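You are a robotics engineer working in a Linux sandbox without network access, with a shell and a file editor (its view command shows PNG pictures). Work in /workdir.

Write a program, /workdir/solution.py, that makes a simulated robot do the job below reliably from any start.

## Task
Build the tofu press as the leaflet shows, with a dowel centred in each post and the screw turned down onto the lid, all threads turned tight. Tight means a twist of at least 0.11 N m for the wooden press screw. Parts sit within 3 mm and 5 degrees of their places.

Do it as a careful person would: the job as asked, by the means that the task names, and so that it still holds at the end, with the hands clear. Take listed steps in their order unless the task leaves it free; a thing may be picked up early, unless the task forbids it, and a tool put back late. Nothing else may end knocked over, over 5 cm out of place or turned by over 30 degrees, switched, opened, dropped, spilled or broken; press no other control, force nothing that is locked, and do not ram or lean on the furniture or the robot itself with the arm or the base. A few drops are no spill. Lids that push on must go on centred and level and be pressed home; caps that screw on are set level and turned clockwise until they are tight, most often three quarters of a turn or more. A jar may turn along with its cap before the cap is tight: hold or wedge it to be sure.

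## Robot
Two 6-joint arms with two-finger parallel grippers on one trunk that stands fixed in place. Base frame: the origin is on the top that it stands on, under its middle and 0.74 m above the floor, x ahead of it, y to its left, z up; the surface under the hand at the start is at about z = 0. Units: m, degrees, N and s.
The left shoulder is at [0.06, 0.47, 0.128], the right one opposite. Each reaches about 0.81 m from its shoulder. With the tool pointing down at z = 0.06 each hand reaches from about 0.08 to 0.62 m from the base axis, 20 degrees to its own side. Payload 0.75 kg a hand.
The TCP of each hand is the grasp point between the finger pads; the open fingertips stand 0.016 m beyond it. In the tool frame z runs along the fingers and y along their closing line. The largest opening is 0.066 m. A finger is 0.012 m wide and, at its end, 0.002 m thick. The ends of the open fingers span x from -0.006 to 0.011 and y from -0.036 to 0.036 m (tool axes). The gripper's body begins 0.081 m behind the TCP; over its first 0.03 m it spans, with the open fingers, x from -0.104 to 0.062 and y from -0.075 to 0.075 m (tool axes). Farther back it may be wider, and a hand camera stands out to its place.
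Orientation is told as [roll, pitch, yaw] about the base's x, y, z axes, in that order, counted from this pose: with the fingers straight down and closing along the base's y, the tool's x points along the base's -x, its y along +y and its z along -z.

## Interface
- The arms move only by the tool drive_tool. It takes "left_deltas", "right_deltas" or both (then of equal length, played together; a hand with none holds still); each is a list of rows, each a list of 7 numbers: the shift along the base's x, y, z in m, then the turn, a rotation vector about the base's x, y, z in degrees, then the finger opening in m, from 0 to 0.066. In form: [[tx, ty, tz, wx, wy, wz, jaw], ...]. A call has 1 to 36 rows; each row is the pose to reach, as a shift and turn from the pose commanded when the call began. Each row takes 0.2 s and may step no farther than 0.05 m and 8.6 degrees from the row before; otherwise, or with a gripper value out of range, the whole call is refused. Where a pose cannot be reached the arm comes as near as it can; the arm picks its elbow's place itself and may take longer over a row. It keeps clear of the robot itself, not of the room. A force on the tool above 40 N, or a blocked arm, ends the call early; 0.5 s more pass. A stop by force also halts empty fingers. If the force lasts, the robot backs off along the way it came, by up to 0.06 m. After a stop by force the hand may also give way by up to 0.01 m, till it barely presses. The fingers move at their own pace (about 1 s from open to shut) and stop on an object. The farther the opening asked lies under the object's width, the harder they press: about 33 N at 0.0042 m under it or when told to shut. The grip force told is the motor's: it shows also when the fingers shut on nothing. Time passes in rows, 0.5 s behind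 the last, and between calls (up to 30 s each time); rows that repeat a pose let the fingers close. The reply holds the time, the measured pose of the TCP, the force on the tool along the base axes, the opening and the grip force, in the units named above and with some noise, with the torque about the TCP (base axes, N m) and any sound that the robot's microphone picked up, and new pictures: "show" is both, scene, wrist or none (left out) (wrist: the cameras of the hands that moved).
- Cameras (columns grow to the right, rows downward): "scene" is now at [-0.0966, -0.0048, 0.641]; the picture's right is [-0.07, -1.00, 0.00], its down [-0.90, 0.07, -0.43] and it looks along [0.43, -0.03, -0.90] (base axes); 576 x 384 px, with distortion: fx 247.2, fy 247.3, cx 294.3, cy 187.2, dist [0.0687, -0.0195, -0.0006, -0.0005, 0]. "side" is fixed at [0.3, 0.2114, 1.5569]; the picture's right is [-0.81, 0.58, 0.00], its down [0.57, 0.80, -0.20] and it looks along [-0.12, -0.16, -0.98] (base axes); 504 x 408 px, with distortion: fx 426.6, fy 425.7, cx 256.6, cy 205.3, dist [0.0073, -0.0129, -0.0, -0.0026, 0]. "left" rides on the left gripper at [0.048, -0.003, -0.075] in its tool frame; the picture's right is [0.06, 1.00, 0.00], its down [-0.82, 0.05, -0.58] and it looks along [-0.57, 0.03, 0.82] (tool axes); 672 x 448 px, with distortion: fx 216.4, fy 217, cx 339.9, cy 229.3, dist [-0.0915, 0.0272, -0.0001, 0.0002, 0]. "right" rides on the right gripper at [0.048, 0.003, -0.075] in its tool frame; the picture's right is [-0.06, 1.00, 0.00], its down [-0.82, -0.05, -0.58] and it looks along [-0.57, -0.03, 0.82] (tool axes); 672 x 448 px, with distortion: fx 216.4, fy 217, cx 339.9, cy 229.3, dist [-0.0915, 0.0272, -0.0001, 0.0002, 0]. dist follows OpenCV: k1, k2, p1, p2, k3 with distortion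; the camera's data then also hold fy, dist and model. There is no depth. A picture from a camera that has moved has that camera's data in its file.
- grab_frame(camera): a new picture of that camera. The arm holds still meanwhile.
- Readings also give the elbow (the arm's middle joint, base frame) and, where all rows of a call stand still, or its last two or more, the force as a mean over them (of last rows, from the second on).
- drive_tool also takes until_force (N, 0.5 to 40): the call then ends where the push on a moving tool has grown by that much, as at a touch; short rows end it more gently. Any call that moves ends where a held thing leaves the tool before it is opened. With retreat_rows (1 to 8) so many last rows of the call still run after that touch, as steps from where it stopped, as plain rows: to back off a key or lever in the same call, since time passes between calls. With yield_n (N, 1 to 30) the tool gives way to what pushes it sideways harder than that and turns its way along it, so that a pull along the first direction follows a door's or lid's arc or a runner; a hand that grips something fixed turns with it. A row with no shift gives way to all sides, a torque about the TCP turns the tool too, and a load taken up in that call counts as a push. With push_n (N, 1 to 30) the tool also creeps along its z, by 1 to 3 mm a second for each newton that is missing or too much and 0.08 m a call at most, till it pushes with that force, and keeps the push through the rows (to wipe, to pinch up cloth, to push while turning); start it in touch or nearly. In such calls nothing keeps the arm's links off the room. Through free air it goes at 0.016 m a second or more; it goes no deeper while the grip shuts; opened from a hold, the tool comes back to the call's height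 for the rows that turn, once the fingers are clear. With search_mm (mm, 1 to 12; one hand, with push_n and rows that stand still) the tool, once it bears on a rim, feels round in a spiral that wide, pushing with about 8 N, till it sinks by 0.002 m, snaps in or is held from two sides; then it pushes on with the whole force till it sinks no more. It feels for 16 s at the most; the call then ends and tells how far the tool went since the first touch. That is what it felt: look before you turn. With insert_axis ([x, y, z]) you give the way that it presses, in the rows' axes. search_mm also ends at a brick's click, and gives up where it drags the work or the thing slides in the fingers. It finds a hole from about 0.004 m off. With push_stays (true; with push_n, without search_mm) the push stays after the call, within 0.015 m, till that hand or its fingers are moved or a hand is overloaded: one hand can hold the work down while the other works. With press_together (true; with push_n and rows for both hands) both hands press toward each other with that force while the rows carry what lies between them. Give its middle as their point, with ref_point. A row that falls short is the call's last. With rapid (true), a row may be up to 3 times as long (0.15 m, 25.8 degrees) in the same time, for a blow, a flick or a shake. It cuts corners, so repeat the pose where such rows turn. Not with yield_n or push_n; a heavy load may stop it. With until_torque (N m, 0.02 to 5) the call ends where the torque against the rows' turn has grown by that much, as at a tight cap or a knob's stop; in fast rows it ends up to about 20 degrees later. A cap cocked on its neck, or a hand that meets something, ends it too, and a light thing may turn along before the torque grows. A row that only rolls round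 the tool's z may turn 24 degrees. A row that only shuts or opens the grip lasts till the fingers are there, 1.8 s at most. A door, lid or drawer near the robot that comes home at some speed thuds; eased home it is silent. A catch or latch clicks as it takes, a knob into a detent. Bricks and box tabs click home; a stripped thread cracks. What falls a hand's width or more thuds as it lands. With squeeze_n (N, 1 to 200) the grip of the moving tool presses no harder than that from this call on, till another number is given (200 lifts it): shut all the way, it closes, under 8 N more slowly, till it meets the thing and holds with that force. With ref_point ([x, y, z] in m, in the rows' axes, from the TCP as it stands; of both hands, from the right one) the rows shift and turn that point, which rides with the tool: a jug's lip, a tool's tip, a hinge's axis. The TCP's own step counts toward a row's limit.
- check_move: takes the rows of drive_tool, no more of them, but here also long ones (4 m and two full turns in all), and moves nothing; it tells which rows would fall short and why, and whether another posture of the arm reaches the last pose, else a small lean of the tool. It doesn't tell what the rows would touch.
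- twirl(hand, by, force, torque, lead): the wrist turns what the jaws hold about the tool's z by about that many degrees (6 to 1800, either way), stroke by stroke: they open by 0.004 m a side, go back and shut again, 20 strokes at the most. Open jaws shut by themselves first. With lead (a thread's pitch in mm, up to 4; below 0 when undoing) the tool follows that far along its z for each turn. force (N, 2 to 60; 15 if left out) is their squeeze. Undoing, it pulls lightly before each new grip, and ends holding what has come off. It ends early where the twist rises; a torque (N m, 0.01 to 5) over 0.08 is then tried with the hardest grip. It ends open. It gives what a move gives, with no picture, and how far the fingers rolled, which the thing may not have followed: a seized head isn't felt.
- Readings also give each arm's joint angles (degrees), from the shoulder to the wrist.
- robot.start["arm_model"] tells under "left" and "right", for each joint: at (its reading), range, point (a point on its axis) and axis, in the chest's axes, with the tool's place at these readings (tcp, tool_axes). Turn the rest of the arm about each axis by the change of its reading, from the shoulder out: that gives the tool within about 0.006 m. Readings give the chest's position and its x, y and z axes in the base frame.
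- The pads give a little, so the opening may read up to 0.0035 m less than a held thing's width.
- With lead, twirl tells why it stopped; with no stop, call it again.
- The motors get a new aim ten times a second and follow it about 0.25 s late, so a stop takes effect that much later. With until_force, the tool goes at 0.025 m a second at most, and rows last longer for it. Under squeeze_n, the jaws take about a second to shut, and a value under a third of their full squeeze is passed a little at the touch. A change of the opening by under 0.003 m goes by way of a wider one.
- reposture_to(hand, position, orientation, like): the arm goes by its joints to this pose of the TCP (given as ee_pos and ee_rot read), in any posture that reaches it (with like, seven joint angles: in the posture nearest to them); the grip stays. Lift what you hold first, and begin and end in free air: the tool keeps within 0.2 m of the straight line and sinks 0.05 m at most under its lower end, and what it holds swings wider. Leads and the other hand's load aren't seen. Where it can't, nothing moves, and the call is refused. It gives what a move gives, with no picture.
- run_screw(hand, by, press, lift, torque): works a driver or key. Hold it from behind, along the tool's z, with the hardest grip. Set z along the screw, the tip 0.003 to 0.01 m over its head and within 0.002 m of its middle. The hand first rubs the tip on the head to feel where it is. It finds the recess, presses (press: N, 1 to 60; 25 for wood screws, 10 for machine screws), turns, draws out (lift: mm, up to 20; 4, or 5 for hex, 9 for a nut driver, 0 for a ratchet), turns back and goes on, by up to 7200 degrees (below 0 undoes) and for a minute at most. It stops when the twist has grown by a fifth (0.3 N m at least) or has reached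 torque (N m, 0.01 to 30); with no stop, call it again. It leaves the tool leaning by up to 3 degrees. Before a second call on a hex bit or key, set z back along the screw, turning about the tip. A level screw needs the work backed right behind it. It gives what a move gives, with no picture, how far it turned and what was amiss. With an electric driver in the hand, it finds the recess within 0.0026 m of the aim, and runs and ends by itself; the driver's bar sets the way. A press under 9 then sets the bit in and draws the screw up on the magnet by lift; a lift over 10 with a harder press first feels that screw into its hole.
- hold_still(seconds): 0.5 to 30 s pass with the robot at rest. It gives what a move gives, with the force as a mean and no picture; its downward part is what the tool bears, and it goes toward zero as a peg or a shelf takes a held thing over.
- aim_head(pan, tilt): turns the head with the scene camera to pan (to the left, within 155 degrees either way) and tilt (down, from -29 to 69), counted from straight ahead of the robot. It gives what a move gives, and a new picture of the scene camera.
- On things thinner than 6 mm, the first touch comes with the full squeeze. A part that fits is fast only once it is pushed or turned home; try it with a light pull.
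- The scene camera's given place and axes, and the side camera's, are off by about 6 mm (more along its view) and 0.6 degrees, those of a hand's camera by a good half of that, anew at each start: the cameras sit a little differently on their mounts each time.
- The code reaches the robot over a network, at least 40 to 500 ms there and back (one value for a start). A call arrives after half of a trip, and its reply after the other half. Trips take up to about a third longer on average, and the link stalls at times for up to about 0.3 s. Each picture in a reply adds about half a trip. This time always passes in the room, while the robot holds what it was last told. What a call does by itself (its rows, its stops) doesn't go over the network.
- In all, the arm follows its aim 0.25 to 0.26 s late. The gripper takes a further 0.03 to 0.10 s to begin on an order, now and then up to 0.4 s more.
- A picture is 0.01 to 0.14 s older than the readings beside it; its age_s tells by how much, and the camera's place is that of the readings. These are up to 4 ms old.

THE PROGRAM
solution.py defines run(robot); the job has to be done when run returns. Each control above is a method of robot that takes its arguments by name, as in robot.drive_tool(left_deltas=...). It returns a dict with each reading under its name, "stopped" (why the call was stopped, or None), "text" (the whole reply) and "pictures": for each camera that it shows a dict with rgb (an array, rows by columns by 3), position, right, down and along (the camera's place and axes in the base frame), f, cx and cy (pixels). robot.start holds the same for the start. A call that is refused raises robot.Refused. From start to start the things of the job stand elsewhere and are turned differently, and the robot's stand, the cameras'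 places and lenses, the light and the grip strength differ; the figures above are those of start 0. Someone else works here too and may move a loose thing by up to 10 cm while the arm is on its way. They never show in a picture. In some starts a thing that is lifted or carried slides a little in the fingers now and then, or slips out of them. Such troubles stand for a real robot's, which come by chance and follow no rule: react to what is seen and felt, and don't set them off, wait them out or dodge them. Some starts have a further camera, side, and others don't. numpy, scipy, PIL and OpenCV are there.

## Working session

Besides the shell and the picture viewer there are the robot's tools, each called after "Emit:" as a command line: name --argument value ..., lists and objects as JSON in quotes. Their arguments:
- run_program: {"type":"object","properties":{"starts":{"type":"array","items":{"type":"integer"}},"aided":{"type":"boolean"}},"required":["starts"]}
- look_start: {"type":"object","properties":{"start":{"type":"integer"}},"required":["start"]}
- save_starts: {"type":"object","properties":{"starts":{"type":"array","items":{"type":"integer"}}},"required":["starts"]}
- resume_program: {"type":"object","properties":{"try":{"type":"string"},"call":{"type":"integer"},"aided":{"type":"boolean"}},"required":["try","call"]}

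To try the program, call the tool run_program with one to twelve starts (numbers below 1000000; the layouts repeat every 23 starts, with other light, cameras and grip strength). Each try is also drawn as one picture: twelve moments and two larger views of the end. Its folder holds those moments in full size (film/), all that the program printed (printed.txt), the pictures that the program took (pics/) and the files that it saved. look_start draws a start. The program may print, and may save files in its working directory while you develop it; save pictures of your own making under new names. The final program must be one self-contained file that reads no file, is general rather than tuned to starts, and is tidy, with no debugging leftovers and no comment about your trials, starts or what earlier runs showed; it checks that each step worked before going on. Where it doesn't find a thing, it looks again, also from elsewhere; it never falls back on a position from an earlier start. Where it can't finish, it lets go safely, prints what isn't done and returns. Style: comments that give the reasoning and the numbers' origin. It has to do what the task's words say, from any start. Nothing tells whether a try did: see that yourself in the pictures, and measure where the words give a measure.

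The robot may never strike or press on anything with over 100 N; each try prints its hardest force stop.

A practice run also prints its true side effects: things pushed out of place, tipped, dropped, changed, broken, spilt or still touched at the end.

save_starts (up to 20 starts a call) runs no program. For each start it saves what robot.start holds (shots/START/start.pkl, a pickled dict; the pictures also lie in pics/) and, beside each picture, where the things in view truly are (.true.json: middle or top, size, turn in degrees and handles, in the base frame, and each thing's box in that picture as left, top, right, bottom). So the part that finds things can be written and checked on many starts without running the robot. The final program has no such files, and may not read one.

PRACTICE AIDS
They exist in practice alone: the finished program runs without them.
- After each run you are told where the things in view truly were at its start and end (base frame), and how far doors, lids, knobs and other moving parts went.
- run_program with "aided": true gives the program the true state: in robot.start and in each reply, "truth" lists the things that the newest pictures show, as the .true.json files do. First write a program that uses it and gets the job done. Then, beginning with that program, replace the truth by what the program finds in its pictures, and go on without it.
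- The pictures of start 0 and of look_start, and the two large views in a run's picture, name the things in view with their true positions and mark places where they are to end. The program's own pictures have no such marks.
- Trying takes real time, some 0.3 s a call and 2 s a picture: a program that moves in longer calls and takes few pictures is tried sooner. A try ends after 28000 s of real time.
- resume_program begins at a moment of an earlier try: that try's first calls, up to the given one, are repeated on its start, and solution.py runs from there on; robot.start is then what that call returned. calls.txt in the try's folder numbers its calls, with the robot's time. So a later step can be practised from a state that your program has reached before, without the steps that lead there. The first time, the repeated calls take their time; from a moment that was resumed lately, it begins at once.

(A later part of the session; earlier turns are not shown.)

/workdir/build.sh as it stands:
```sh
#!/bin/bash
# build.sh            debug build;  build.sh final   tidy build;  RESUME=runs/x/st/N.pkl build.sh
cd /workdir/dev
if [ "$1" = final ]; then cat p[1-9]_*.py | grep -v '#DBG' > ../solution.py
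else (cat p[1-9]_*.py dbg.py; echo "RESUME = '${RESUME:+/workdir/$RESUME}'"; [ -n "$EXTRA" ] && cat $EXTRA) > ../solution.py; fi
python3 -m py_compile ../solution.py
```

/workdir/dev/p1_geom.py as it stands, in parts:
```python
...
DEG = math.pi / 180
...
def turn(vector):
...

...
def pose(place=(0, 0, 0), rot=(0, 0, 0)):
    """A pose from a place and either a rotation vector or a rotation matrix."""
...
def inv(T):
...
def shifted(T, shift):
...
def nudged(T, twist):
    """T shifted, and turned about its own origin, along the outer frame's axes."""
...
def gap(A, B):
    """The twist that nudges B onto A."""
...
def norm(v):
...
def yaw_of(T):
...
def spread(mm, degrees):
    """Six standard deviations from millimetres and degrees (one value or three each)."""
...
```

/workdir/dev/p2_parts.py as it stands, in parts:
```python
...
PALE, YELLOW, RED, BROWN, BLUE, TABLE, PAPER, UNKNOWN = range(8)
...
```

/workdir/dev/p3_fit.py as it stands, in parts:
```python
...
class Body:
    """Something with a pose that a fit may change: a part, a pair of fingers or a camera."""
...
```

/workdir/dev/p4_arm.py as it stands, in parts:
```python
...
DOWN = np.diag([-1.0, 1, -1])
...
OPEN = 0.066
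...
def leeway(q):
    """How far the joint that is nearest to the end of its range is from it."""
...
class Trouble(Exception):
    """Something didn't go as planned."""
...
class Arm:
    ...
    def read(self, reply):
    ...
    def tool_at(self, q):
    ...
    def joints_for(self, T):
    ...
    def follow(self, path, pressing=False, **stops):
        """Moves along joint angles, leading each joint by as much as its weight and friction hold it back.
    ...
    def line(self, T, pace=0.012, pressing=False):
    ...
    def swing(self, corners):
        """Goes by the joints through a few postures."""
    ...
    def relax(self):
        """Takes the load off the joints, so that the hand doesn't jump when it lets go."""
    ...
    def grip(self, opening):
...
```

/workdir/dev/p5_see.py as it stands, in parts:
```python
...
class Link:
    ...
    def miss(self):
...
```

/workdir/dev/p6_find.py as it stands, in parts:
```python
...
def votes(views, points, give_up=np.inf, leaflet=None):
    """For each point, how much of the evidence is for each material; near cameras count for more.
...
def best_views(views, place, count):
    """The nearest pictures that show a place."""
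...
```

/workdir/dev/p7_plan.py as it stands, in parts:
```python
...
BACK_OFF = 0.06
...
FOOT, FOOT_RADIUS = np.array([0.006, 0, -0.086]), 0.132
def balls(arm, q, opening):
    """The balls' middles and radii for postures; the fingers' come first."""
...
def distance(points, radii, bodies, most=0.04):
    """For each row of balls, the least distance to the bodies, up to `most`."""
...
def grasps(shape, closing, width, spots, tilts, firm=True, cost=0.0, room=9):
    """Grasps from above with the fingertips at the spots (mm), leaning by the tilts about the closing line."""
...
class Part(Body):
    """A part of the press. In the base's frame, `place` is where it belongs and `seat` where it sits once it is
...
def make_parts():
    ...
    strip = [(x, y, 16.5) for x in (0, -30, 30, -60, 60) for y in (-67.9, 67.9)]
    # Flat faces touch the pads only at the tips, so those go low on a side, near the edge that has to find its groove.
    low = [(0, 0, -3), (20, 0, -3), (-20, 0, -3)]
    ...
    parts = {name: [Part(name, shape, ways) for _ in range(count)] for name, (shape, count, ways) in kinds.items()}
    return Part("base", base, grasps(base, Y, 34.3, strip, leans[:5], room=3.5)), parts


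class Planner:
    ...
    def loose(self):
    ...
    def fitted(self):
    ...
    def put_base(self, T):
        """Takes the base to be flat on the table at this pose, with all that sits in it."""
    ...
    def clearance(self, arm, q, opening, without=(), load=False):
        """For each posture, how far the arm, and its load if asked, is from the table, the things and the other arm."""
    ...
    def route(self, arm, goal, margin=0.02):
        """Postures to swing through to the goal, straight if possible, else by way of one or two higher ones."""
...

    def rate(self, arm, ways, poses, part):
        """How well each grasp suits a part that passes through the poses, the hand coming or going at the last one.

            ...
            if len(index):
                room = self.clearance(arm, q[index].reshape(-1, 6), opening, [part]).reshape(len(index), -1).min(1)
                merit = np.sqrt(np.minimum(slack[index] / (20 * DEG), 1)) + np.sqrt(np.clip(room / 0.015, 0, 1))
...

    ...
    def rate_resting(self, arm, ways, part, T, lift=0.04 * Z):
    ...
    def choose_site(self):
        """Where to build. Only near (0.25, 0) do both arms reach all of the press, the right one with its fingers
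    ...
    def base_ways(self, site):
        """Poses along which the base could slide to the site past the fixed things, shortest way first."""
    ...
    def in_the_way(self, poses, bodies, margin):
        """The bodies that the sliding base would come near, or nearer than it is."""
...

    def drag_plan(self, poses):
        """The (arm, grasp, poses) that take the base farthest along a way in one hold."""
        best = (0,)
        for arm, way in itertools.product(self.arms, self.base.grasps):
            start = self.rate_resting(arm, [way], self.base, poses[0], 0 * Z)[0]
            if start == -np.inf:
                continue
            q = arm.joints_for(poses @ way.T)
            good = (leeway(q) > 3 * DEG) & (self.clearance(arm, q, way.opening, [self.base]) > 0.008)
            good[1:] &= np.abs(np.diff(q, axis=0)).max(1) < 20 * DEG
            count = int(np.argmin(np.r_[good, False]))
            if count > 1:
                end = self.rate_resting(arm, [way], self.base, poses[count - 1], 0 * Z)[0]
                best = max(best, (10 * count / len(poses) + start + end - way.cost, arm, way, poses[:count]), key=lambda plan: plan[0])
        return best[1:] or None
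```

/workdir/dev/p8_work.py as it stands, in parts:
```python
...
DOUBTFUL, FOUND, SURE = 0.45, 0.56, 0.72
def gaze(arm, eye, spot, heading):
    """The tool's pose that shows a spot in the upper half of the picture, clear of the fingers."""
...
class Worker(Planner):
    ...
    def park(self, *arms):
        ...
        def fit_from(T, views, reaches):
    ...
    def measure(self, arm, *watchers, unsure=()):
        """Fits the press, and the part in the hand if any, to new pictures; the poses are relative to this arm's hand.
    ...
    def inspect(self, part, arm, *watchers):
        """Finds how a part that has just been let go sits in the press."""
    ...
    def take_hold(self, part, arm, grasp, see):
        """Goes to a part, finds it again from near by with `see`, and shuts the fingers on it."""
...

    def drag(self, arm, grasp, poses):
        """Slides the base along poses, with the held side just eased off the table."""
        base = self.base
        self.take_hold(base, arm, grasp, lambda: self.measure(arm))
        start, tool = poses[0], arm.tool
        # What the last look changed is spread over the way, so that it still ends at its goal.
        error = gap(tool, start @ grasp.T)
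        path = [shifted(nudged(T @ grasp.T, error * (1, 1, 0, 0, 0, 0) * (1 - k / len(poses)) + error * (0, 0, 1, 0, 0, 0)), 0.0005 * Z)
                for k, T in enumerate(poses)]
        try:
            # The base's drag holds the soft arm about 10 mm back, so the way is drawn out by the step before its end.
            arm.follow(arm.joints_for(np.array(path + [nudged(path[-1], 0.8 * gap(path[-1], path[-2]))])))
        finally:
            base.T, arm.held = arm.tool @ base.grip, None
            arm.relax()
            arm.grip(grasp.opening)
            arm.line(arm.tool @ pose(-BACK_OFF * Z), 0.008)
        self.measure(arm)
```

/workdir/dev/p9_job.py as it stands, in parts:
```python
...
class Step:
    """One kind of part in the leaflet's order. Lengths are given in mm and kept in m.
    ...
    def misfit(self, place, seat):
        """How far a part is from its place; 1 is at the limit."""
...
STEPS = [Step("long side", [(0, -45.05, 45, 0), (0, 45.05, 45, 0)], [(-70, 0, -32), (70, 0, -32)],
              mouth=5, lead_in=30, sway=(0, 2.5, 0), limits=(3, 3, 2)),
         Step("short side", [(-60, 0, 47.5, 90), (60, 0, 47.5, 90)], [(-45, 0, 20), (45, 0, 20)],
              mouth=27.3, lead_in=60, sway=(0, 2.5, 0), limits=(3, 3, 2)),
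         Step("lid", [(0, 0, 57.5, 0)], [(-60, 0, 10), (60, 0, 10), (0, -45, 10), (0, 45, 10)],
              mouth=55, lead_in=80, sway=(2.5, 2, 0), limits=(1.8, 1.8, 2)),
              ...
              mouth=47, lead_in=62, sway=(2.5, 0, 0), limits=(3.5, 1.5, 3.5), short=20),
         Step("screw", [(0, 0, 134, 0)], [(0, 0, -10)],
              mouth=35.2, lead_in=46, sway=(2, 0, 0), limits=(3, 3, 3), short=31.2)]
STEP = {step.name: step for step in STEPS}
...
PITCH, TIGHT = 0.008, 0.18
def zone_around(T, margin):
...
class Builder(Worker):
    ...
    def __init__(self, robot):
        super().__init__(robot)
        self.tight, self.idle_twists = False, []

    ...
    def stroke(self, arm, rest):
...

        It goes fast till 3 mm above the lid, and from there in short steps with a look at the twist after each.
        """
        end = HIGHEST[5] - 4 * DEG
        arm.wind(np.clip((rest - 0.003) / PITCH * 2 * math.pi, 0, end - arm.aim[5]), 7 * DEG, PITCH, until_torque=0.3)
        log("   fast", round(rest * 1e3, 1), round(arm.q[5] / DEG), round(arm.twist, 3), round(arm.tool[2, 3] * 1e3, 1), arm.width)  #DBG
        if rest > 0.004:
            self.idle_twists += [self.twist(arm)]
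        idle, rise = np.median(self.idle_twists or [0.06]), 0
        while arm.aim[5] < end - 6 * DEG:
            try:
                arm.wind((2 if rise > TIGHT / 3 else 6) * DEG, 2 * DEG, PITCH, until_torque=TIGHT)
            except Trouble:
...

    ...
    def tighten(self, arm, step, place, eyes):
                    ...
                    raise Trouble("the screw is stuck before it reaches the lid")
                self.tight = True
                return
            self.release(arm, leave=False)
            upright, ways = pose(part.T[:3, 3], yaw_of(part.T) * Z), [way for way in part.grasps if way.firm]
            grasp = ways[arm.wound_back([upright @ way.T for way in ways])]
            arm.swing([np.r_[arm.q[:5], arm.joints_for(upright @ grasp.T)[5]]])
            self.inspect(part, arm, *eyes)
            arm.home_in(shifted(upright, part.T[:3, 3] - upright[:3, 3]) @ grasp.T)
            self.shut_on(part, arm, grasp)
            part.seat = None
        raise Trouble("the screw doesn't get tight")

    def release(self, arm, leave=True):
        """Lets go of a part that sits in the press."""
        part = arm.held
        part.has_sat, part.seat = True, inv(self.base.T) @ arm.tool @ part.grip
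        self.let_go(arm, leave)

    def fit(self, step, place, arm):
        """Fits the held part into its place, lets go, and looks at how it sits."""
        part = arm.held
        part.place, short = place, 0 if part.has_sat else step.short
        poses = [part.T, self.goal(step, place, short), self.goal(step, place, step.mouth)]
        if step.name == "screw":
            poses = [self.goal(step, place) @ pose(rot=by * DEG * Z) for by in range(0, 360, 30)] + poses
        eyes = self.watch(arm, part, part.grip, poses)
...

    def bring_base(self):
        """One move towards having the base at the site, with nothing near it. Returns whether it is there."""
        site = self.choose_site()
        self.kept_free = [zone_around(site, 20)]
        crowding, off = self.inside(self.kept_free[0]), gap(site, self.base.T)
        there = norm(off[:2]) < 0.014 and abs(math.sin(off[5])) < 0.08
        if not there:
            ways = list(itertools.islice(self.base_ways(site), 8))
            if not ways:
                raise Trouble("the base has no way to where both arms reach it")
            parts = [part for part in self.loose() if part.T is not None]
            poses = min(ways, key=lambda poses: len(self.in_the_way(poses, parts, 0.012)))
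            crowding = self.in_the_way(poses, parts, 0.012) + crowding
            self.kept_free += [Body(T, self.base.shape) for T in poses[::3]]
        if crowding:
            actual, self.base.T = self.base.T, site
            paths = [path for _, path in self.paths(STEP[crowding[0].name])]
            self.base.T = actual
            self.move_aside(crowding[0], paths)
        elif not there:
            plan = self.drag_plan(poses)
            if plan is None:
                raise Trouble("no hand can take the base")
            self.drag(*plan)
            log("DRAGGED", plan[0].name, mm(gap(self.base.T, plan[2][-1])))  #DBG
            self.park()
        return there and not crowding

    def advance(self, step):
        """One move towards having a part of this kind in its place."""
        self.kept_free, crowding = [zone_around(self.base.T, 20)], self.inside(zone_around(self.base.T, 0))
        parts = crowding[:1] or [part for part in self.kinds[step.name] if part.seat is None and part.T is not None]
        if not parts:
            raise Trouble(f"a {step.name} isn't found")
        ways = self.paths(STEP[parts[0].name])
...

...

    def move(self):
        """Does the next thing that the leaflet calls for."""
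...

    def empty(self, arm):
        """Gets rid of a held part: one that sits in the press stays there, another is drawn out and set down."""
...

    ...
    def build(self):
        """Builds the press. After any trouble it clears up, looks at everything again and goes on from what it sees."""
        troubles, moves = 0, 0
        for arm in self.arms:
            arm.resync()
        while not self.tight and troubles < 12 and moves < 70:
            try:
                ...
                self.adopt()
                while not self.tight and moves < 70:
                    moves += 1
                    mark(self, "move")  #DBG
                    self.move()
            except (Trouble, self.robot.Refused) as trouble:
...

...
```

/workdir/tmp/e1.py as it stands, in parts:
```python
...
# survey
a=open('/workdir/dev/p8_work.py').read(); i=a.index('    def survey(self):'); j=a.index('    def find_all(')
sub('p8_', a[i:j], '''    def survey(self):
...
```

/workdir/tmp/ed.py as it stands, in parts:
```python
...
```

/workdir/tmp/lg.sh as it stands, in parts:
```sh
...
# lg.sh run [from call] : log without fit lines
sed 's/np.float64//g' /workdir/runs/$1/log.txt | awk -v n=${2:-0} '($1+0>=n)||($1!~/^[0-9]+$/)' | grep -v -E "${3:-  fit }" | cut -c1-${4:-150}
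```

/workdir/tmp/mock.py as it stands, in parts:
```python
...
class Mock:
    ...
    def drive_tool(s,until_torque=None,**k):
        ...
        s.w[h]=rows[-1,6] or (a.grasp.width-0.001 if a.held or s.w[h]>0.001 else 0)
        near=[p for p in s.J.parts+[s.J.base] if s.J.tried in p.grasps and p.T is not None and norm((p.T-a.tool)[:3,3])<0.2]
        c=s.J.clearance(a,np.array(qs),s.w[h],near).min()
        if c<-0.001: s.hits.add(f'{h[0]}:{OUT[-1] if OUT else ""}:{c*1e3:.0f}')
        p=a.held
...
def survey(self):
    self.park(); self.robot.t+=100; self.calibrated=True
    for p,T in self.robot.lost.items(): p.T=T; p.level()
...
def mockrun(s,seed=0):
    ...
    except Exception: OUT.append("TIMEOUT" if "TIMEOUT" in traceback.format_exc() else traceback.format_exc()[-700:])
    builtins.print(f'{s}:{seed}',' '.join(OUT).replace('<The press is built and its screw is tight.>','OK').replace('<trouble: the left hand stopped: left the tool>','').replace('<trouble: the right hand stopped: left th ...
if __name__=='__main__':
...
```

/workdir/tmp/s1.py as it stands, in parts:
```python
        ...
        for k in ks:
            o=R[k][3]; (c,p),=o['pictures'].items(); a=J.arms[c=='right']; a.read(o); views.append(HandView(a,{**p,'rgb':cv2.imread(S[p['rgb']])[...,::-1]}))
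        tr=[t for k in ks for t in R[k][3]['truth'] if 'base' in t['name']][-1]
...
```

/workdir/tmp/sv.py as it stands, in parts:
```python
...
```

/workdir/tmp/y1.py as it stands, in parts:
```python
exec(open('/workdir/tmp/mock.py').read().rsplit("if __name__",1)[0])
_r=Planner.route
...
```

```bash
cd /workdir/tmp && sed -i "s/a.read(o); views/a.read(R[max(j for j in range(k) if j in R and 'left_ee_rot' in R[j][3])][3]); views/" s1.py && (timeout 500 python3 s1.py 025_start23 025_start24 025_start26 > s1a.txt 2>&1 & timeout 500 python3 s1.py 025_start25 025_start33 025_start36 > s1b.txt 2>&1; wait); cat s1a.txt s1b.txt | tail -60 | cut -c1-170 | paste - - - | sed 's/  */ /g; s/np.float64//g'
```

```text
025_start23 120 0 true [0.282, 0.055, 0.02] -6.0 believed [266.18 -7.37]	 survey again [(0.34), (0.95)] [277. 55.58 20.08] -5.7	 cpu 7
025_start23 879 11 true [0.258, -0.012, 0.02] -3.0 believed [251.19 -10.83]	 survey again [(0.91)] [253.93 -10.82 19.98] -3.2	 cpu 13
025_start24 96 0 true [0.299, 0.063, 0.02] 119.0 believed [355.67 9.99]	 survey again [(0.2), (0.95)] [298.16 60.77 20.12] 118.4	 cpu 7
025_start24 782 11 true [0.242, -0.003, 0.02] 176.0 believed [238.63 -4.24]	 survey again [(0.8)] [241.1 -5.23 19.87] 175.5	 cpu 13
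025_start24 944 11 true [0.242, -0.003, 0.02] 176.0 believed [238.48 -3.79]	 survey again [(0.81)] [241.51 -5.12 19.76] 175.5	 cpu 13
025_start26 96 0 true [0.253, 0.056, 0.02] 4.0 believed [199.62 -30.65]	 survey again [(0.2), (0.95)] [254.6 52.87 19.96] 4.3	 cpu 7
025_start26 661 10 true [0.246, -0.006, 0.02] -2.0 believed [246.36 -8.75]	 survey again [(0.87)] [248.61 -8.29 19.81] -2.1	 cpu 13
025_start26 705 10 true [0.246, -0.006, 0.02] -2.0 believed [232.4 -11.84]	 survey again [(0.74)] [241.77 -7.14 19.98] -2.2	 cpu 10
025_start26 863 10 true [0.246, -0.006, 0.02] -2.0 believed [248.31 -6.71]	 survey again [(0.84)] [248.85 -8.1 19.73] -2.1	 cpu 8
025_start25 137 0 true [0.311, 0.009, 0.02] 22.0 believed [267.63 -1.01]	 survey again [(0.32), (0.94)] [311.38 12.11 19.91] 22.3	 cpu 7
025_start25 634 9 true [0.258, -0.016, 0.02] -3.0 believed [257.08 -16.34]	 survey again [(0.91)] [258.29 -13.38 19.95] -2.6	 cpu 12
025_start25 678 9 true [0.258, -0.016, 0.02] -3.0 believed [261.13 -11.69]	 survey again [(0.9)] [258.3 -13.28 19.95] -2.6	 cpu 11
025_start25 1289 11 true [0.258, -0.016, 0.02] -3.0 believed [262.53 -14.63]	 survey again [(0.89)] [258.31 -13.11 19.96] -2.6	 cpu 14
025_start33 205 3 true [0.264, -0.008, 0.02] -3.0 believed [260.73 -10.42]	 survey again [(0.9)] [261.76 -8.16 19.87] -2.8	 cpu 8
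025_start33 744 10 true [0.264, -0.008, 0.02] -3.0 believed [260.75 -9.83]	 survey again [(0.91)] [261.51 -8.01 19.96] -3.1	 cpu 12
025_start36 762 11 true [0.252, -0.007, 0.02] -178.0 believed [257.68 -5.25]	 survey again [(0.91)] [259.31 -4. 19.87] -177.4	 cpu 13
```

```bash
cd /workdir/tmp && python3 - <<'E'
from ed import sub
sub('p8_','''            if quality > SURE:
                break
        quality, T = max(found''','''            if quality > SURE + 0.08:
                break
        quality, T = max(found''')
E
cd .. && ./build.sh && cd tmp && (OFF=1 timeout 500 python3 s1.py 025_start23 025_start24 025_start26 > s1a.txt 2>&1 & OFF=1 timeout 500 python3 s1.py 025_start25 025_start33 025_start36 > s1b.txt 2>&1; wait); cat s1a.txt s1b.txt | tail -60 | cut -c1-170 | paste - - - | sed 's/  */ /g; s/np.float64//g; s/believed.*survey again//'
```

```text
025_start23 120 0 true [0.282, 0.055, 0.02] -6.0  [(0.18), (0.95)] [277. 55.58 20.08] -5.7	 cpu 7
025_start23 879 11 true [0.258, -0.012, 0.02] -3.0  [(0.2), (0.53), (0.49), (0.36), (0.55), [253.92 -10.79 19.97] -3.2	 cpu 39
025_start24 96 0 true [0.299, 0.063, 0.02] 119.0  [(0.18), (0.95)] [298.16 60.77 20.12] 118.4	 cpu 6
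025_start24 782 11 true [0.242, -0.003, 0.02] 176.0  [(0.2), (0.54), (0.47), (0.43), (0.48), [240.41 3.57 20.08] 171.6	the base isn't found
 cpu 48	025_start24 944 11 true [0.242, -0.003, 0.02] 176.0  [(0.21), (0.51), (0.51), (0.44), (0.52), [241.22 -4.14 19.95] 175.8
 cpu 29	025_start26 96 0 true [0.253, 0.056, 0.02] 4.0  [(0.13), (0.95)] [254.6 52.87 19.96] 4.3
 cpu 5	025_start26 661 10 true [0.246, -0.006, 0.02] -2.0  [(0.19), (0.87)] [248.63 -8.16 19.84] -2.1
 cpu 15	025_start26 705 10 true [0.246, -0.006, 0.02] -2.0  [(0.22), (0.89)] [248.79 -7.83 19.78] -2.0
 cpu 8	025_start26 863 10 true [0.246, -0.006, 0.02] -2.0  [(0.19), (0.84)] [248.87 -8.07 19.74] -2.1
 cpu 7	025_start25 137 0 true [0.311, 0.009, 0.02] 22.0  [(0.31), (0.94)] [311.38 12.11 19.91] 22.3
 cpu 6	025_start25 634 9 true [0.258, -0.016, 0.02] -3.0  [(0.22), (0.62), (0.76), (0.86)] [261.36 -13.4 19.97] -2.5
 cpu 24	025_start25 678 9 true [0.258, -0.016, 0.02] -3.0  [(0.23), (0.89)] [258.36 -13.2 19.9 ] -2.5
 cpu 14	025_start25 1289 11 true [0.258, -0.016, 0.02] -3.0  [(0.22), (0.89)] [258.29 -13.09 19.96] -2.6
 cpu 17	025_start33 205 3 true [0.264, -0.008, 0.02] -3.0  [(0.28), (0.9)] [261.75 -8.21 19.88] -2.8
 cpu 9	025_start33 744 10 true [0.264, -0.008, 0.02] -3.0  [(0.25), (0.57), (0.6), (0.58), (0.52), [261.1 -5.32 19.91] -3.0
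 cpu 31	025_start36 762 11 true [0.252, -0.007, 0.02] -178.0  [(0.2), (0.53), (0.41), (0.72), (0.47), [259.41 2.74 19.9 ] -177.3
 cpu 48		
```

```bash
cd /workdir/tmp && python3 - <<'E'
from ed import sub
sub('p8_','''        wood = (2 * tally[:, :BLUE].sum(1) - tally.sum(1)) / (tally.sum(1) + 0.3)
''','''        # The table beside a tall press looks like wood from some sides, so it takes three quarters of the votes.
        wood = np.clip((4 * tally[:, :BLUE].sum(1) - 3 * tally.sum(1)) / (tally.sum(1) + 0.3), -1, 1)
''')
sub('p8_','''        for T in [believed, guess] + [nudged(guess, self.chance.normal(size=6) * spread(10, 4)) for _ in range(10)]:
            quality = fit_from(T, best_views(views, T[:3, 3], 8), (12, 6, 3, 2)).quality(base)
            found.append((quality, base.T))
            if quality > SURE + 0.08:
                break
        quality, T = max(found, key=lambda pair: pair[0])
''','''        for start in [believed, guess] + [None] * 12:
            start = nudged(T, self.chance.normal(size=6) * spread(7, 3)) if start is None else start
            found.append((fit_from(start, best_views(views, start[:3, 3], 8), (12, 6, 3, 2)).quality(base), base.T))
            quality, T = max(found, key=lambda pair: pair[0])
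            if quality > SURE + 0.08:
                break
''')
sub('p8_','''[round(pair[0], 2) for pair in found]''','''len(found), round(quality, 2)''')
E
cd .. && ./build.sh && cd tmp && (OFF=1 timeout 500 python3 s1.py 025_start23 025_start24 025_start26 > s1a.txt 2>&1 & OFF=1 timeout 500 python3 s1.py 025_start25 025_start33 025_start36 > s1b.txt 2>&1; wait); cat s1a.txt s1b.txt | tail -60 | cut -c1-170 | paste - - - | sed 's/  */ /g; s/np.float64//g; s/believed.*survey again//'
```

```text
025_start23 120 0 true [0.282, 0.055, 0.02] -6.0  2 0.95 [277. 55.58 20.08] -5.7	 cpu 5
025_start23 879 11 true [0.258, -0.012, 0.02] -3.0  2 0.9 [253.97 -10.89 19.98] -3.2	 cpu 13
025_start24 96 0 true [0.299, 0.063, 0.02] 119.0  2 0.95 [298.16 60.77 20.12] 118.4	 cpu 5
025_start24 782 11 true [0.242, -0.003, 0.02] 176.0  2 0.8 [241.12 -5.23 19.83] 175.5	 cpu 12
025_start24 944 11 true [0.242, -0.003, 0.02] 176.0  2 0.82 [241.53 -5.17 19.76] 175.5	 cpu 12
025_start26 96 0 true [0.253, 0.056, 0.02] 4.0  2 0.95 [254.6 52.87 19.96] 4.3	 cpu 5
025_start26 661 10 true [0.246, -0.006, 0.02] -2.0  2 0.87 [248.6 -8.26 19.81] -2.1	 cpu 10
025_start26 705 10 true [0.246, -0.006, 0.02] -2.0  2 0.89 [248.82 -8.01 19.73] -2.0	 cpu 10
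025_start26 863 10 true [0.246, -0.006, 0.02] -2.0  2 0.84 [248.86 -8.1 19.73] -2.1	 cpu 7
025_start25 137 0 true [0.311, 0.009, 0.02] 22.0  2 0.94 [311.38 12.11 19.91] 22.3	 cpu 5
025_start25 634 9 true [0.258, -0.016, 0.02] -3.0  2 0.91 [258.27 -13.35 19.96] -2.6	 cpu 11
025_start25 678 9 true [0.258, -0.016, 0.02] -3.0  2 0.9 [258.31 -13.27 19.95] -2.5	 cpu 11
025_start25 1289 11 true [0.258, -0.016, 0.02] -3.0  2 0.89 [258.3 -13.12 19.96] -2.6	 cpu 13
025_start33 205 3 true [0.264, -0.008, 0.02] -3.0  2 0.9 [261.75 -8.21 19.88] -2.8	 cpu 6
025_start33 744 10 true [0.264, -0.008, 0.02] -3.0  2 0.9 [261.52 -7.98 19.96] -3.1	 cpu 11
025_start36 762 11 true [0.252, -0.007, 0.02] -178.0  2 0.91 [259.38 -3.98 19.83] -177.4	 cpu 13
```

```bash
cd /workdir/tmp && cat > e2.py <<'E'
from ed import sub
a=open('/workdir/dev/p8_work.py').read(); i=a.index('    def drag(self')
sub('p8_', a[i:], '''    def drag(self, arm, grasp, poses):
        """Slides the base along poses, with the held side just eased off the table."""
        base = self.base
        self.take_hold(base, arm, grasp, lambda: self.measure(arm))
        # What the last look changed is spread over the way, so that it still ends at its goal.
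        error = gap(arm.tool, poses[0] @ grasp.T)
        shares = [(1 - k / len(poses),) * 2 + (1, 0, 0, 0) for k in range(len(poses))]
        path = [shifted(nudged(T @ grasp.T, error * share), 0.0005 * Z) for T, share in zip(poses, shares)]
        arm.held = None
        try:
            arm.follow(arm.joints_for(np.array(path)))
            # Friction holds the soft arm back and turns the base in the pads, so the hand goes on by what is seen to be left.
            for _ in range(3):
                self.put_base(arm.tool @ base.grip)
                self.measure(arm)
                self.put_base(base.T)
                base.grip, miss = inv(arm.tool) @ base.T, gap(poses[-1], base.T)
                log("  dragging", mm(miss))  #DBG
                if norm(miss[:3]) < 0.005 and abs(miss[5]) < 2 * DEG:
                    break
                arm.line(poses[-1] @ inv(base.T) @ arm.tool_at(arm.aim), 0.006, pressing=True)
        except Trouble as trouble:
            print("the base is let go early:", trouble)
        self.put_base(arm.tool @ base.grip)
        arm.relax()
        arm.grip(grasp.opening)
        arm.line(arm.tool @ pose(-BACK_OFF * Z), 0.008)
        self.measure(arm)
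''')
sub('p7_','''    # Flat faces touch''','''    # Once the groove is taken, the side in it serves instead, held low so that it doesn't tip.
    rims = [(x, y, z) for z in (24, 36) for x in (0, -25, 25) for y in (-45, 45)]
    # Flat faces touch''')
sub('p7_','''    return Part("base", base, grasps(base, Y, 34.3, strip, leans[:5], room=3.5)), parts''',
'''    return Part("base", base, grasps(base, Y, 34.3, strip, leans[:5], room=3.5) + grasps(base, Y, 10, rims, leans[:5])), parts''')
a=open('/workdir/dev/p7_plan.py').read(); i=a.index('    def drag_plan(self')
sub('p7_', a[i:], '''    def drag_plan(self, poses):
        """The (arm, grasp, poses) that take the base farthest along a way in one hold."""
        best, press = (0,), [self.base] + self.fitted()
        taken = [np.sign(part.seat[1, 3]) for part in self.kinds["long side"] if part.seat is not None]
        for arm, way in itertools.product(self.arms, self.base.grasps):
            start = self.rate_resting(arm, [way], self.base, poses[0], 0 * Z)[0]
            if start == -np.inf or (way.width < 0.02) != (np.sign(way.T[1, 3]) in taken):
                continue
            q = arm.joints_for(poses @ way.T)
            good = (leeway(q) > 3 * DEG) & (self.clearance(arm, q, way.opening, press) > 0.008)
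            good[1:] &= np.abs(np.diff(q, axis=0)).max(1) < 20 * DEG
            count = int(np.argmin(np.r_[good, False]))
            if count > 1:
                end = self.rate(arm, [way], [poses[count - 1]], *press)[0]
                best = max(best, (10 * count / len(poses) + start + end - way.cost, arm, way, poses[:count]), key=lambda plan: plan[0])
        return best[1:] or None
''')
sub('p7_','def rate(self, arm, ways, poses, part):','def rate(self, arm, ways, poses, *without):')
sub('p7_','opening, [part]).reshape','opening, without).reshape')

a=open('/workdir/dev/p9_job.py').read(); i=a.index('    def bring_base(self'); j=a.index('    def advance(')
sub('p9_', a[i:j], '''    def bring_base(self):
        """One move towards having the base at the site, with nothing near it. Returns whether no move was needed.

        A base that has parts in it is fetched back only from well off the site, and only where a hand can take it.
        """
        site, begun = self.choose_site(), bool(self.fitted())
        self.kept_free, off = [zone_around(site, 20)], gap(site, self.base.T)
        there = max(norm(off[:2]) / 0.014, abs(math.sin(off[5])) / 0.08) < (2.2 if begun else 1) or self.drags > 8
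        crowding, plan = [] if there and begun else self.inside(self.kept_free[0]), None
        if not there:
            ways = list(itertools.islice(self.base_ways(site), 8))
            parts = [part for part in self.loose() if part.T is not None]
            poses = min(ways, key=lambda poses: len(self.in_the_way(poses, parts, 0.012)), default=None)
            if ways:
                crowding = self.in_the_way(poses, parts, 0.012) + crowding
                self.kept_free += [Body(T, self.base.shape) for T in poses[::3]]
                plan = not crowding and self.drag_plan(poses)
        if crowding:
            actual = self.base.T
            self.put_base(site)
            paths = [path for _, path in self.paths(STEP[crowding[0].name])]
            self.put_base(actual)
            self.move_aside(crowding[0], paths)
        elif plan:
            self.drags += 1
            self.drag(*plan)
            log("DRAGGED", plan[0].name, mm(gap(self.base.T, plan[2][-1])))  #DBG
            self.park()
        elif not there and not begun:
            self.drags += 3
            raise Trouble("the base can't be brought to where both arms reach it")
        return not crowding and not plan

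''')
sub('p9_','self.tight, self.idle_twists = False, []','self.tight, self.reviewed, self.drags, self.idle_twists = False, False, 0, []')
sub('p9_','''Step("screw", [(0, 0, 134, 0)], [(0, 0, -10)],
              mouth=35.2, lead_in=46, sway=(2, 0, 0), limits=(3, 3, 3), short=31.2)]''','''Step("screw", [(0, 0, 135, 0)], [(0, 0, -10)],
              mouth=34.2, lead_in=45, sway=(2, 0, 0), limits=(3, 3, 3), short=30.2)]''')
sub('p9_','It goes fast till 3 mm above the lid','It goes fast till 2 mm above the lid')
sub('p9_','(rest - 0.003) / PITCH','(rest - 0.002) / PITCH')
sub('p9_','if rest > 0.004:','if rest > 0.003:')
sub('p9_','(2 if rise > TIGHT / 3 else 6)','(2 if rise > TIGHT / 3 else 8)')
sub('p9_','while arm.aim[5] < end - 6 * DEG','while arm.aim[5] < end - 8 * DEG')
sub('p9_','''                self.tight = True
                return
''','''                self.tight = True
                arm.relax()
                for _ in range(3):
                    self.measure(arm, *eyes)
                    if self.centre_beam(arm):
                        break
                return
''')
sub('p9_','''            part.seat = None
        raise Trouble("the screw doesn't get tight")
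''','''            part.seat = None
            self.centre_beam(arm)
        raise Trouble("the screw doesn't get tight")

    def centre_beam(self, arm):
        """Leads the beam back over the base's middle by the held screw. Returns whether it was there already.

        The beam has play. It wanders with the hand that turns the screw, and would take posts and dowels along.
        """
        off = self.kinds["beam"][0].seat[:3, 3] * (1, 1, 0)
        log("   beam", off[:2] * 1e3, truth(self, self.kinds["beam"][0]))  #DBG
        if norm(off) < 0.001:
            return True
        arm.home_in(shifted(arm.tool, -self.base.T[:3, :3] @ off))
        return False
''')
a=open('/workdir/dev/p9_job.py').read(); i=a.index('    def move(self'); j=a.index('    def empty(')
sub('p9_', a[i:j], '''    def review(self, dowel):
        """Looks at a dowel from as nearly straight above as an arm can, where both its ends show against the post."""
        middle = dowel.T[:3, 3]
        for lean, arm in itertools.product((0, -15, 15, -30, 30), self.arms):
            eye = middle + 0.15 * self.base.T[:3, :3] @ turn(lean * DEG * Y) @ Z
            q = arm.joints_for(np.array([gaze(arm, eye, middle, heading) for heading in np.arange(0, 360, 15) * DEG]))
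            merit = np.minimum(leeway(q) / (4 * DEG), self.clearance(arm, q, OPEN) / 0.018)
            if merit.max() > 1:
                arm.swing(self.route(arm, q[merit.argmax()]))
                self.inspect(dowel, arm)
                return self.park(arm)

    def move(self):
        """Does the next thing that the leaflet calls for. Returns whether nothing was left to do."""
        if self.kinds["beam"][0].seat is None and not self.bring_base():
            return False
        for rank, step in enumerate(STEPS):
            parts = self.kinds[step.name]
            # A part with later ones around it is seen less well, and is taken again only if it is clearly off.
            buried = step.name != "dowel" and any(STEP[part.name] in STEPS[rank + 1:] for part in self.fitted())
            for part in parts:
                if part.seat is not None and part.refits < 4:
                    if not self.tight if step.name == "screw" else self.misfit(part) > (1.6 if buried else 1):
                        self.refit(step, part)
                        return False
            if any(part.seat is None for part in parts):
                self.advance(step)
                return False
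        if self.reviewed:
            return True
        # The dowels lie loose on the beam, and may have crept while the screw was turned.
        self.reviewed = True
        for dowel in self.kinds["dowel"]:
            self.review(dowel)
        return False

''')
sub('p9_','''        troubles, moves = 0, 0
''','''        troubles, moves, done = 0, 0, False
''')
sub('p9_','while not self.tight and troubles < 12 and moves < 70','while not done and troubles < 12 and moves < 70')
sub('p9_','while not self.tight and moves < 70','while not done and moves < 70')
sub('p9_','''                    self.move()''','''                    done = self.move()''')
E
python3 e2.py && sed -i 's/self.robot.t+=100; self.calibrated=True/self.robot.t+=100; self.surveys+=1/' mock.py && python3 - <<'E'
s=open('/workdir/tmp/mock.py').read()
s=s.replace("        if c<-0.001:","        mid,rad=balls(a,np.array(qs),s.w[h]); f=(np.linalg.norm(mid-a.shoulder-FOOT,axis=-1)-rad)[:,:16].min()-0.124\n        if f<0.012: s.foot=min(getattr(s,'foot',1),f)\n        if c<-0.001:")
s=s.replace("sorted(R.hits),","sorted(R.hits),'foot %.0f'%(R.foot*1e3) if hasattr(R,'foot') else '',")
s=s.replace("+[s.J.base] if s.J.tried in p.grasps and p.T is not None and norm((p.T-a.tool)[:3,3])<0.2]","+[s.J.base] if s.J.tried in p.grasps and p.T is not None and norm((p.T-a.tool)[:3,3])<0.2]\n        if s.J.tried in s.J.base.grasps: near=[s.J.base]+s.J.fitted()")
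open('/workdir/tmp/mock.py','w').write(s)
E
cd .. && ./build.sh && cd tmp && (timeout 570 python3 mock.py $(seq 0 11) > m1.txt 2>&1 & timeout 570 python3 mock.py $(seq 12 22) > m2.txt 2>&1; wait); cat m1.txt m2.txt | cut -c1-330
```

```text
0:0 drag loL4.9 loL4.8 shL4.8 shL4.6 liL4.9 poR4.8 poR4.2 beR4.7 doR3.9 re-do1 doR3.7 re-do1 scR4.5 OK []  728s cpu 26
1:0 drag loL4.9 loL4.8 shL4.8 shL4.7 liL4.7 poR4.8 poR4.3 beR3.9 doR3.8 re-do1 doR3.4 re-do1 scR4.5 OK []  743s cpu 31
2:0 via-beR via-liL drag loL4.9 loL4.7 shL4.8 shL3.7 liL4.9 poR4.8 poR4.3 beR4.6 doR3.8 re-do1 doR2.9 re-do1 scR4.5 OK [] foot 10 817s cpu 43
3:0 drag loL4.9 loL4.8 shL4.8 shL4.7 liL4.9 poR4.8 poR4.3 beR4.7 doR3.7 re-do1 doR3.7 re-do1 scR4.5 OK []  743s cpu 26
4:0 via-beR drag loL4.9 loL4.7 shL4.7 shL4.5 liL4.9 poR4.8 poR4.3 beR4.6 doR3.9 re-do1 doR3.6 re-do1 scR4.5 OK []  778s cpu 42
5:0 via-poR via-beR drag loL4.9 loL4.7 shL4.8 shL4.7 liL4.7 poR4.8 poR4.2 beR4.6 doR3.8 re-do1 doR3.3 re-do1 scR4.5 OK []  803s cpu 59
6:0 via-liL drag loL4.9 loL4.8 shL4.8 shL4.5 liL4.9 poR4.8 poR4.1 beR4.6 doR3.9 re-do1 doR3.5 re-do1 scR4.5 OK []  778s cpu 55
7:0 drag loL4.9 loL4.7 shL4.8 shL4.7 liL4.9 poR4.8 poR4.3 beR4.3 doR3.8 re-do1 doR3.3 re-do1 scR4.5 OK []  762s cpu 51
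8:0 via-beR drag loL4.9 loL4.7 shL4.7 shL4.6 liL4.9 poR4.8 poR4.2 beR4.7 doR3.9 re-do1 doR3.7 re-do1 scR4.5 OK []  764s cpu 53
9:0 drag loL4.9 loL4.7 shL4.8 shL4.6 liL4.6 poR4.8 <trouble: the post can't be taken where it lies> <trouble: the post can't be taken where it lies> <trouble: the post can't be taken where it lies> <trouble: the post can't be taken where it lies> <trouble: the post can't be taken where it lies> <trouble: the post can't be taken 
10:0 drag loL4.9 loL4.7 shL4.7 <trouble: the short side can't be taken where it lies> <trouble: the short side can't be taken where it lies> <trouble: the short side can't be taken where it lies> <trouble: the short side can't be taken where it lies> <trouble: the short side can't be taken where it lies> <trouble: the short side
12:0 via-liL drag loL4.9 loL4.8 shL4.8 shL3.9 liL4.9 poR4.8 poR4.2 beR4.0 doR3.8 re-do1 doR3.1 re-do1 scR4.5 OK []  784s cpu 31
13:0 drag loL4.9 loL4.7 shL4.8 shL4.6 liL4.8 poR4.7 poR4.3 beR4.6 doR3.8 re-do1 doR3.5 re-do1 scR4.5 OK []  725s cpu 29
14:0 via-liL via-poR via-beR drag loL4.9 loL4.7 shL4.8 shL4.1 liL4.9 poR4.8 poR4.2 beR4.7 doR3.8 re-do1 doR3.6 re-do1 scR4.5 OK []  838s cpu 51
15:0 via-beR drag loL4.9 loL4.7 shL4.8 via-shL shL4.8 liL4.9 poR4.7 via-poR poR4.2 beR4.6 doR3.8 re-do1 <trouble: the dowel can't be taken where it lies> <trouble: the dowel can't be taken where it lies> <trouble: the dowel can't be taken where it lies> <trouble: the dowel can't be taken where it lies> <trouble: the dowel can't 
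16:0 drag loL5.0 loL4.8 shL4.7 via-shL shL4.8 liL4.9 poR4.8 poR4.3 beR4.4 doR3.8 re-do1 doR3.5 re-do1 scR4.5 OK []  771s cpu 37
17:0 via-beR drag loL5.0 loL4.7 shL4.8 via-shL shL4.8 liL4.7 poR4.8 poR4.2 beR4.6 doR3.8 re-do1 doR3.4 re-do1 scR4.5 OK []  794s cpu 78
18:0 via-scR drag loL5.0 loL4.7 shL4.8 via-shL shL5.0 liL4.7 poR4.8 poR4.3 beR3.4 doR3.7 re-do1 doR3.7 re-do1 scR4.5 OK []  797s cpu 47
19:0 via-beR drag loL5.0 loL4.8 shL4.7 <trouble: the short side can't be taken where it lies> <trouble: the short side can't be taken where it lies> <trouble: the short side can't be taken where it lies> <trouble: the short side can't be taken where it lies> <trouble: the short side can't be taken where it lies> <trouble: the sh
20:0 via-scR drag loL4.9 loL4.7 shL4.8 shL4.6 liL4.9 poR4.8 poR4.3 beR4.3 doR3.8 re-do1 doR3.4 re-do1 scR4.5 OK []  776s cpu 37
21:0 drag loL4.9 loL4.7 shL4.8 shL4.6 liL4.9 poR4.8 poR4.2 beR4.7 doR3.8 re-do1 doR3.4 re-do1 scR4.5 OK []  725s cpu 36
```

```bash
cd /workdir/tmp && cat > f1.py <<'E'
exec(open('/workdir/tmp/mock.py').read().split("if __name__")[0])
print=builtins.print
for s in (10,19,15,17,12):
    J=world(s); a=J.arms[0]; p=min(J.kinds['short side'],key=lambda p:norm(p.T[:2,3]-a.shoulder[:2]))
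    print(s,(p.T[:3,3]-a.shoulder*[1,1,0])*1e3,round(yaw_of(p.T)/DEG))
    J.parts=[p]; 
    for spot in ((0,0,-3),(20,0,-3),(-20,0,-3),(32,0,5),(-32,0,5),(57,0,-3),(-57,0,-3),(0,0,15)):
        row=[]
        for tilt in (0,-15,15,-30,30):
            best=None
            for g in grasps(p.shape,Y,10,[spot],[tilt]):
                q=a.joints_for(np.array([p.T@g.T,p.T@g.T@pose(-0.06*Z),shifted(p.T@g.T,.04*Z)])); m,r=balls(a,q,g.opening); f=(np.linalg.norm(m-a.shoulder-FOOT,axis=-1)-r)[:,:16].min()-0.124
                o=distance(m,r,J.fixtures).min()
                if leeway(q).min()>0 and o>0 and (best is None or f>best): best=f
            row.append('  -' if best is None else '%3.0f'%(best*1e3))
        print('   ',spot,*row)
E
timeout 200 python3 f1.py 2>&1 | tail -50 | cut -c1-100 | paste - - - | sed 's/   */  /g'; grep -n -A12 "^15[0-9] \|PLAN short" ../runs/025_start33/log.txt | grep "PLAN\|PRINT\|at grasp\| ! " | cut -c1-220 | head
```

```text
Traceback (most recent call last):	  File "/workdir/tmp/f1.py", line 1, in <module>	  exec(open('/workdir/tmp/mock.py').read().split("if __name__")[0])
80:116 283s PLAN short side left 4.75 cost 0.0 [-60.    0.   47.5]
83-121 293s at grasp short side [0.4 -1.1 -0.3 | 0.0 0.0 -0.1]
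119:154 366s PLAN short side left 4.43 cost 0.15 [60.   0.  47.5]
122:159 376s PRINT trouble: the left hand stopped: out of reach
137:205 478s PLAN short side left 4.46 cost 0.15 [60.   0.  47.5]
140-210 496s at grasp short side [-0.9 0.3 0.4 | -0.3 -0.1 -0.3]
```

View /workdir/shots/19/pics/000_scene.png

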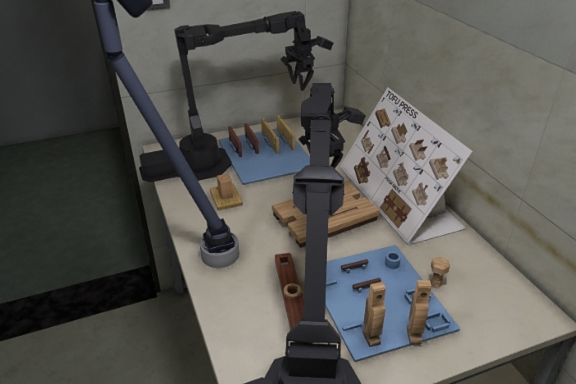

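```bash
cd /workdir/tmp && sed -i '1s/.*/exec(open("\/workdir\/tmp\/mock.py").read().rsplit("if __name__",1)[0])/' f1.py && timeout 200 python3 f1.py 2>&1 | tail -50 | cut -c1-100 | paste - - - | sed 's/   */  /g'; cat > f2.py <<'E'
from st import *
R=picsof('025_start33')[1]
for n in (159,210): print(n,R[n][3]['text'][:0],[ (k,R[n][3][k]) for k in R[n][3] if 'left hand' in k],R[n][3]['left_ee_pos'],R[n][3]['left_ee_rot'],R[n][3]['left_gripper_width'])
J,_,_=state('025_start33',154); a=J.arms[0]
for n in (159,210):
    a.read(R[n][3]); a.offsets.values*=0; a.sag.values*=0; m,r=balls(a,a.q[None],0.028); print((np.linalg.norm(m-a.shoulder-FOOT,axis=-1)-r)[:,:16].min()-0.124)
E
python3 f2.py 2>&1 | tail -5 | cut -c1-300
```

```text
10 [148.36  14.36  34.82] -89	  (0, 0, -3) -24 -22 -25  - -26	  (20, 0, -3) -24 -25 -23  - -21
  (-20, 0, -3) -20 -15 -24  - -28	  (32, 0, 5) -18 -21 -15  - -13	  (-32, 0, 5) -12  - -18  - -24
  (57, 0, -3) -15 -22  -9 -28  -3	  (-57, 0, -3)  -5  - -14  - -24	  (0, 0, 15) -14 -13 -16  - -18
19 [136.78  35.83  34.24] 89	  (0, 0, -3) -28 -34 -22 -39  -	  (20, 0, -3) -20 -28  - -36  -
  (-20, 0, -3) -33 -36 -30 -38  -	  (32, 0, 5)  -9 -19  - -29  -	  (-32, 0, 5) -30 -31 -29 -31  -
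  (57, 0, -3)  - -10  - -24  -	  (-57, 0, -3) -33 -29 -36 -26  -	  (0, 0, 15) -18 -23 -14 -29  -
15 [155.01  17.1  41.58] 80	  (0, 0, -3) -11 -17  -6 -23  -	  (20, 0, -3)  -3 -11  5 -19  -
  (-20, 0, -3) -17 -20 -14 -23  -	  (32, 0, 5)  7  -2  - -12  -	  (-32, 0, 5) -14 -16 -13 -18  -
  (57, 0, -3)  18  6  -  -8  -	  (-57, 0, -3) -18 -16 -20 -14 -22	  (0, 0, 15)  -1  -7  2 -13  -
17 [158.27  26.09  36.98] 90	  (0, 0, -3) -12 -16  -9 -19  -	  (20, 0, -3)  -7 -13  - -18  -
  (-20, 0, -3) -15 -16 -14 -16  -	  (32, 0, 5)  2  -6  - -13  -	  (-32, 0, 5) -11 -10 -12  -9  -
  (57, 0, -3)  -  -0  - -11  -	  (-57, 0, -3) -11  -7 -15  -2 -19	  (0, 0, 15)  -3  -7  -0 -10  -
12 [175.12 -12.99  37.43] 99	  (0, 0, -3)  4  9  -2  13  -	  (20, 0, -3)  -1  2  -3  4  -
  (-20, 0, -3)  11  18  4  24  -4	  (32, 0, 5)  2  3  1  4  -	  (-32, 0, 5)  20  27  11  33  2
  (57, 0, -3)  -1  -3  -  -5  -	  (-57, 0, -3)  29  39  17  46  4	  (0, 0, 15)  13  17  7  20  -
159  [('left hand out of reach, approached as far as the arm can', "row 4 (row 4: the arm would meet the robot's body; short by 0.004 m and 0.0 degrees)")] [0.2067, 0.4885, 0.0561] [-0.6, -14.4, -88.8] 0.0279
210  [] [0.2109, 0.4863, 0.0516] [-0.7, -16.3, 91.2] 0.0281
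-0.01705166601410804
-0.022074089060970442
```

```bash
cd /workdir/tmp && cat > c5.py <<'E'
from st import *
from scipy.optimize import least_squares
out=pickle.load(open('c1.pkl','rb'))
k=np.array([o[0] for o in out]+[1,0]); side=np.array([1 if o[3]=='left' else -1 for o in out]+[1,1])
ex=[pose(p,Rotation.from_euler('xyz',r,degrees=True).as_matrix()@DOWN) for p,r in (([0.2067,0.4885,0.0561],[-0.6,-14.4,-88.8]),([0.2109,0.4863,0.0516],[-0.7,-16.3,91.2]))]
T=np.array([o[4] for o in out]+ex); T[:,:3,3]-=np.stack([0*side+0.0598,0.47*side,0*side],1)
R=T[:,:3,:3]; P=T[:,:3,3]*1e3
print('shorts',np.unique(np.round([o[7]*1e3 for o in out]))[:30])
def hand(p):
    # pairs of balls (x,y,z,r) mirrored in y
    b=p.reshape(-1,4); b=np.vstack([b,b*[1,-1,1,1]]); return P[:,None]+np.einsum('nij,kj->nki',R,b[:,:3]),b[:,3]
def box(M,c,h):
    d=np.abs(M-c)-h; return np.linalg.norm(np.maximum(d,0),axis=-1)+np.minimum(d.max(-1),0)
H0=np.array([(3,16,10,5),(0,25,-25,12),(0,45,-85,20),(-60,5,-100,20),(48,5,-80,15)],float).ravel()
def foot(M,f,kind):
    if kind=='sph': return np.linalg.norm(M-[f[0],0,f[1]],axis=-1)-f[2]
    if kind=='2sph': return np.minimum(np.linalg.norm(M-[f[0],0,f[1]],axis=-1)-f[2],np.linalg.norm(M-[f[3],0,f[4]],axis=-1)-f[5])
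    if kind=='box': return box(M,np.array([f[0]-200,0,0]),np.array([200,f[1],f[2]]))-f[3]
    if kind=='cone':
        r=np.hypot(np.maximum(M[...,0]-f[0],0),M[...,1]); z=M[...,2]
        return np.maximum.reduce([r-f[1],(r-f[2])*math.cos(f[3]/100)+(z-50)*math.sin(f[3]/100),z-f[4]])
    if kind=='cap':
        return np.sqrt(np.maximum(M[...,0]-f[0],0)**2+M[...,1]**2+(M[...,2]-f[1])**2)-f[2]
for kind,f0 in (('sph',[6,42,124]),('cap',[6,42,124]),('2sph',[10,40,120,-30,60,120]),('box',[70,70,70,40]),('cone',[0,130,125,60,170])):
  best=None
  for s in range(4):
    def model(p): M,r=hand(p[:20]); return (foot(M,p[20:],kind)-r).min(1)
    def res(p): d=model(p); return np.r_[np.where(k==1,d,np.minimum(d,0)),(p[:20]-H0)*0.08]
    r=least_squares(res,np.r_[H0,f0]+np.random.default_rng(s).normal(size=20+len(f0))*4,loss='soft_l1',f_scale=2,max_nfev=60)
    if best is None or r.cost<best.cost: best=r
  d=model(best.x); print(kind,round(best.cost),best.x[20:].round(),np.percentile(d[k==1],[0,5,25,75,95,100]).round(),np.percentile(d[k==0],[0,5]).round(),d[-2:].round()); print('    ',best.x[:20].round().reshape(-1,4).tolist())
E
timeout 500 python3 c5.py 2>&1 | tail -12 | cut -c1-220
```

```text
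shorts [ 0.  3.  4.  5.  6.  7.  8.  9. 10. 11. 12. 13. 14. 15. 16. 17. 18. 19. 20. 21. 22. 23. 24. 25. 26. 27. 28. 29. 30. 31.]
sph 2221 [  6.  41. 114.] [-26.  -9.  -3.   4.   8.  14.] [-29.  -5.] [-17. -20.]
     [[-7.0, 30.0, 30.0, -11.0], [3.0, 34.0, -4.0, 14.0], [-1.0, 35.0, -62.0, 36.0], [-50.0, 20.0, -116.0, 22.0], [42.0, 66.0, -106.0, 0.0]]
cap 2185 [  9.  41. 119.] [-26. -10.  -3.   4.   8.  11.] [-27.  -5.] [-20. -20.]
     [[2.0, 35.0, 1.0, 4.0], [1.0, 35.0, -21.0, 13.0], [0.0, 37.0, -67.0, 29.0], [-54.0, 16.0, -119.0, 16.0], [24.0, 31.0, -82.0, -0.0]]
2sph 2059 [-18.  47. 114.  10.  41. 112.] [-22.  -9.  -3.   4.   8.  13.] [-28.  -5.] [-15. -20.]
     [[-8.0, 42.0, 9.0, -2.0], [10.0, 40.0, -4.0, 6.0], [-1.0, 37.0, -65.0, 36.0], [-56.0, 19.0, -115.0, 18.0], [29.0, 34.0, -86.0, 11.0]]
box 1799 [30. 21. 50. 82.] [-26.  -8.  -3.   3.   7.  16.] [-21.  -4.] [-20. -18.]
     [[3.0, 35.0, 1.0, 13.0], [2.0, 37.0, -21.0, 22.0], [-0.0, 39.0, -60.0, 36.0], [-63.0, 18.0, -108.0, 17.0], [79.0, -0.0, -132.0, 9.0]]
cone 1268 [  8. 125. 130.  12. 103.] [-20.  -6.  -2.   2.   6.  12.] [-21.  -3.] [-20. -21.]
     [[2.0, 31.0, 7.0, -7.0], [-1.0, 36.0, -30.0, 3.0], [-0.0, 37.0, -64.0, 13.0], [-12.0, 0.0, -97.0, 27.0], [41.0, 18.0, -93.0, 3.0]]
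```

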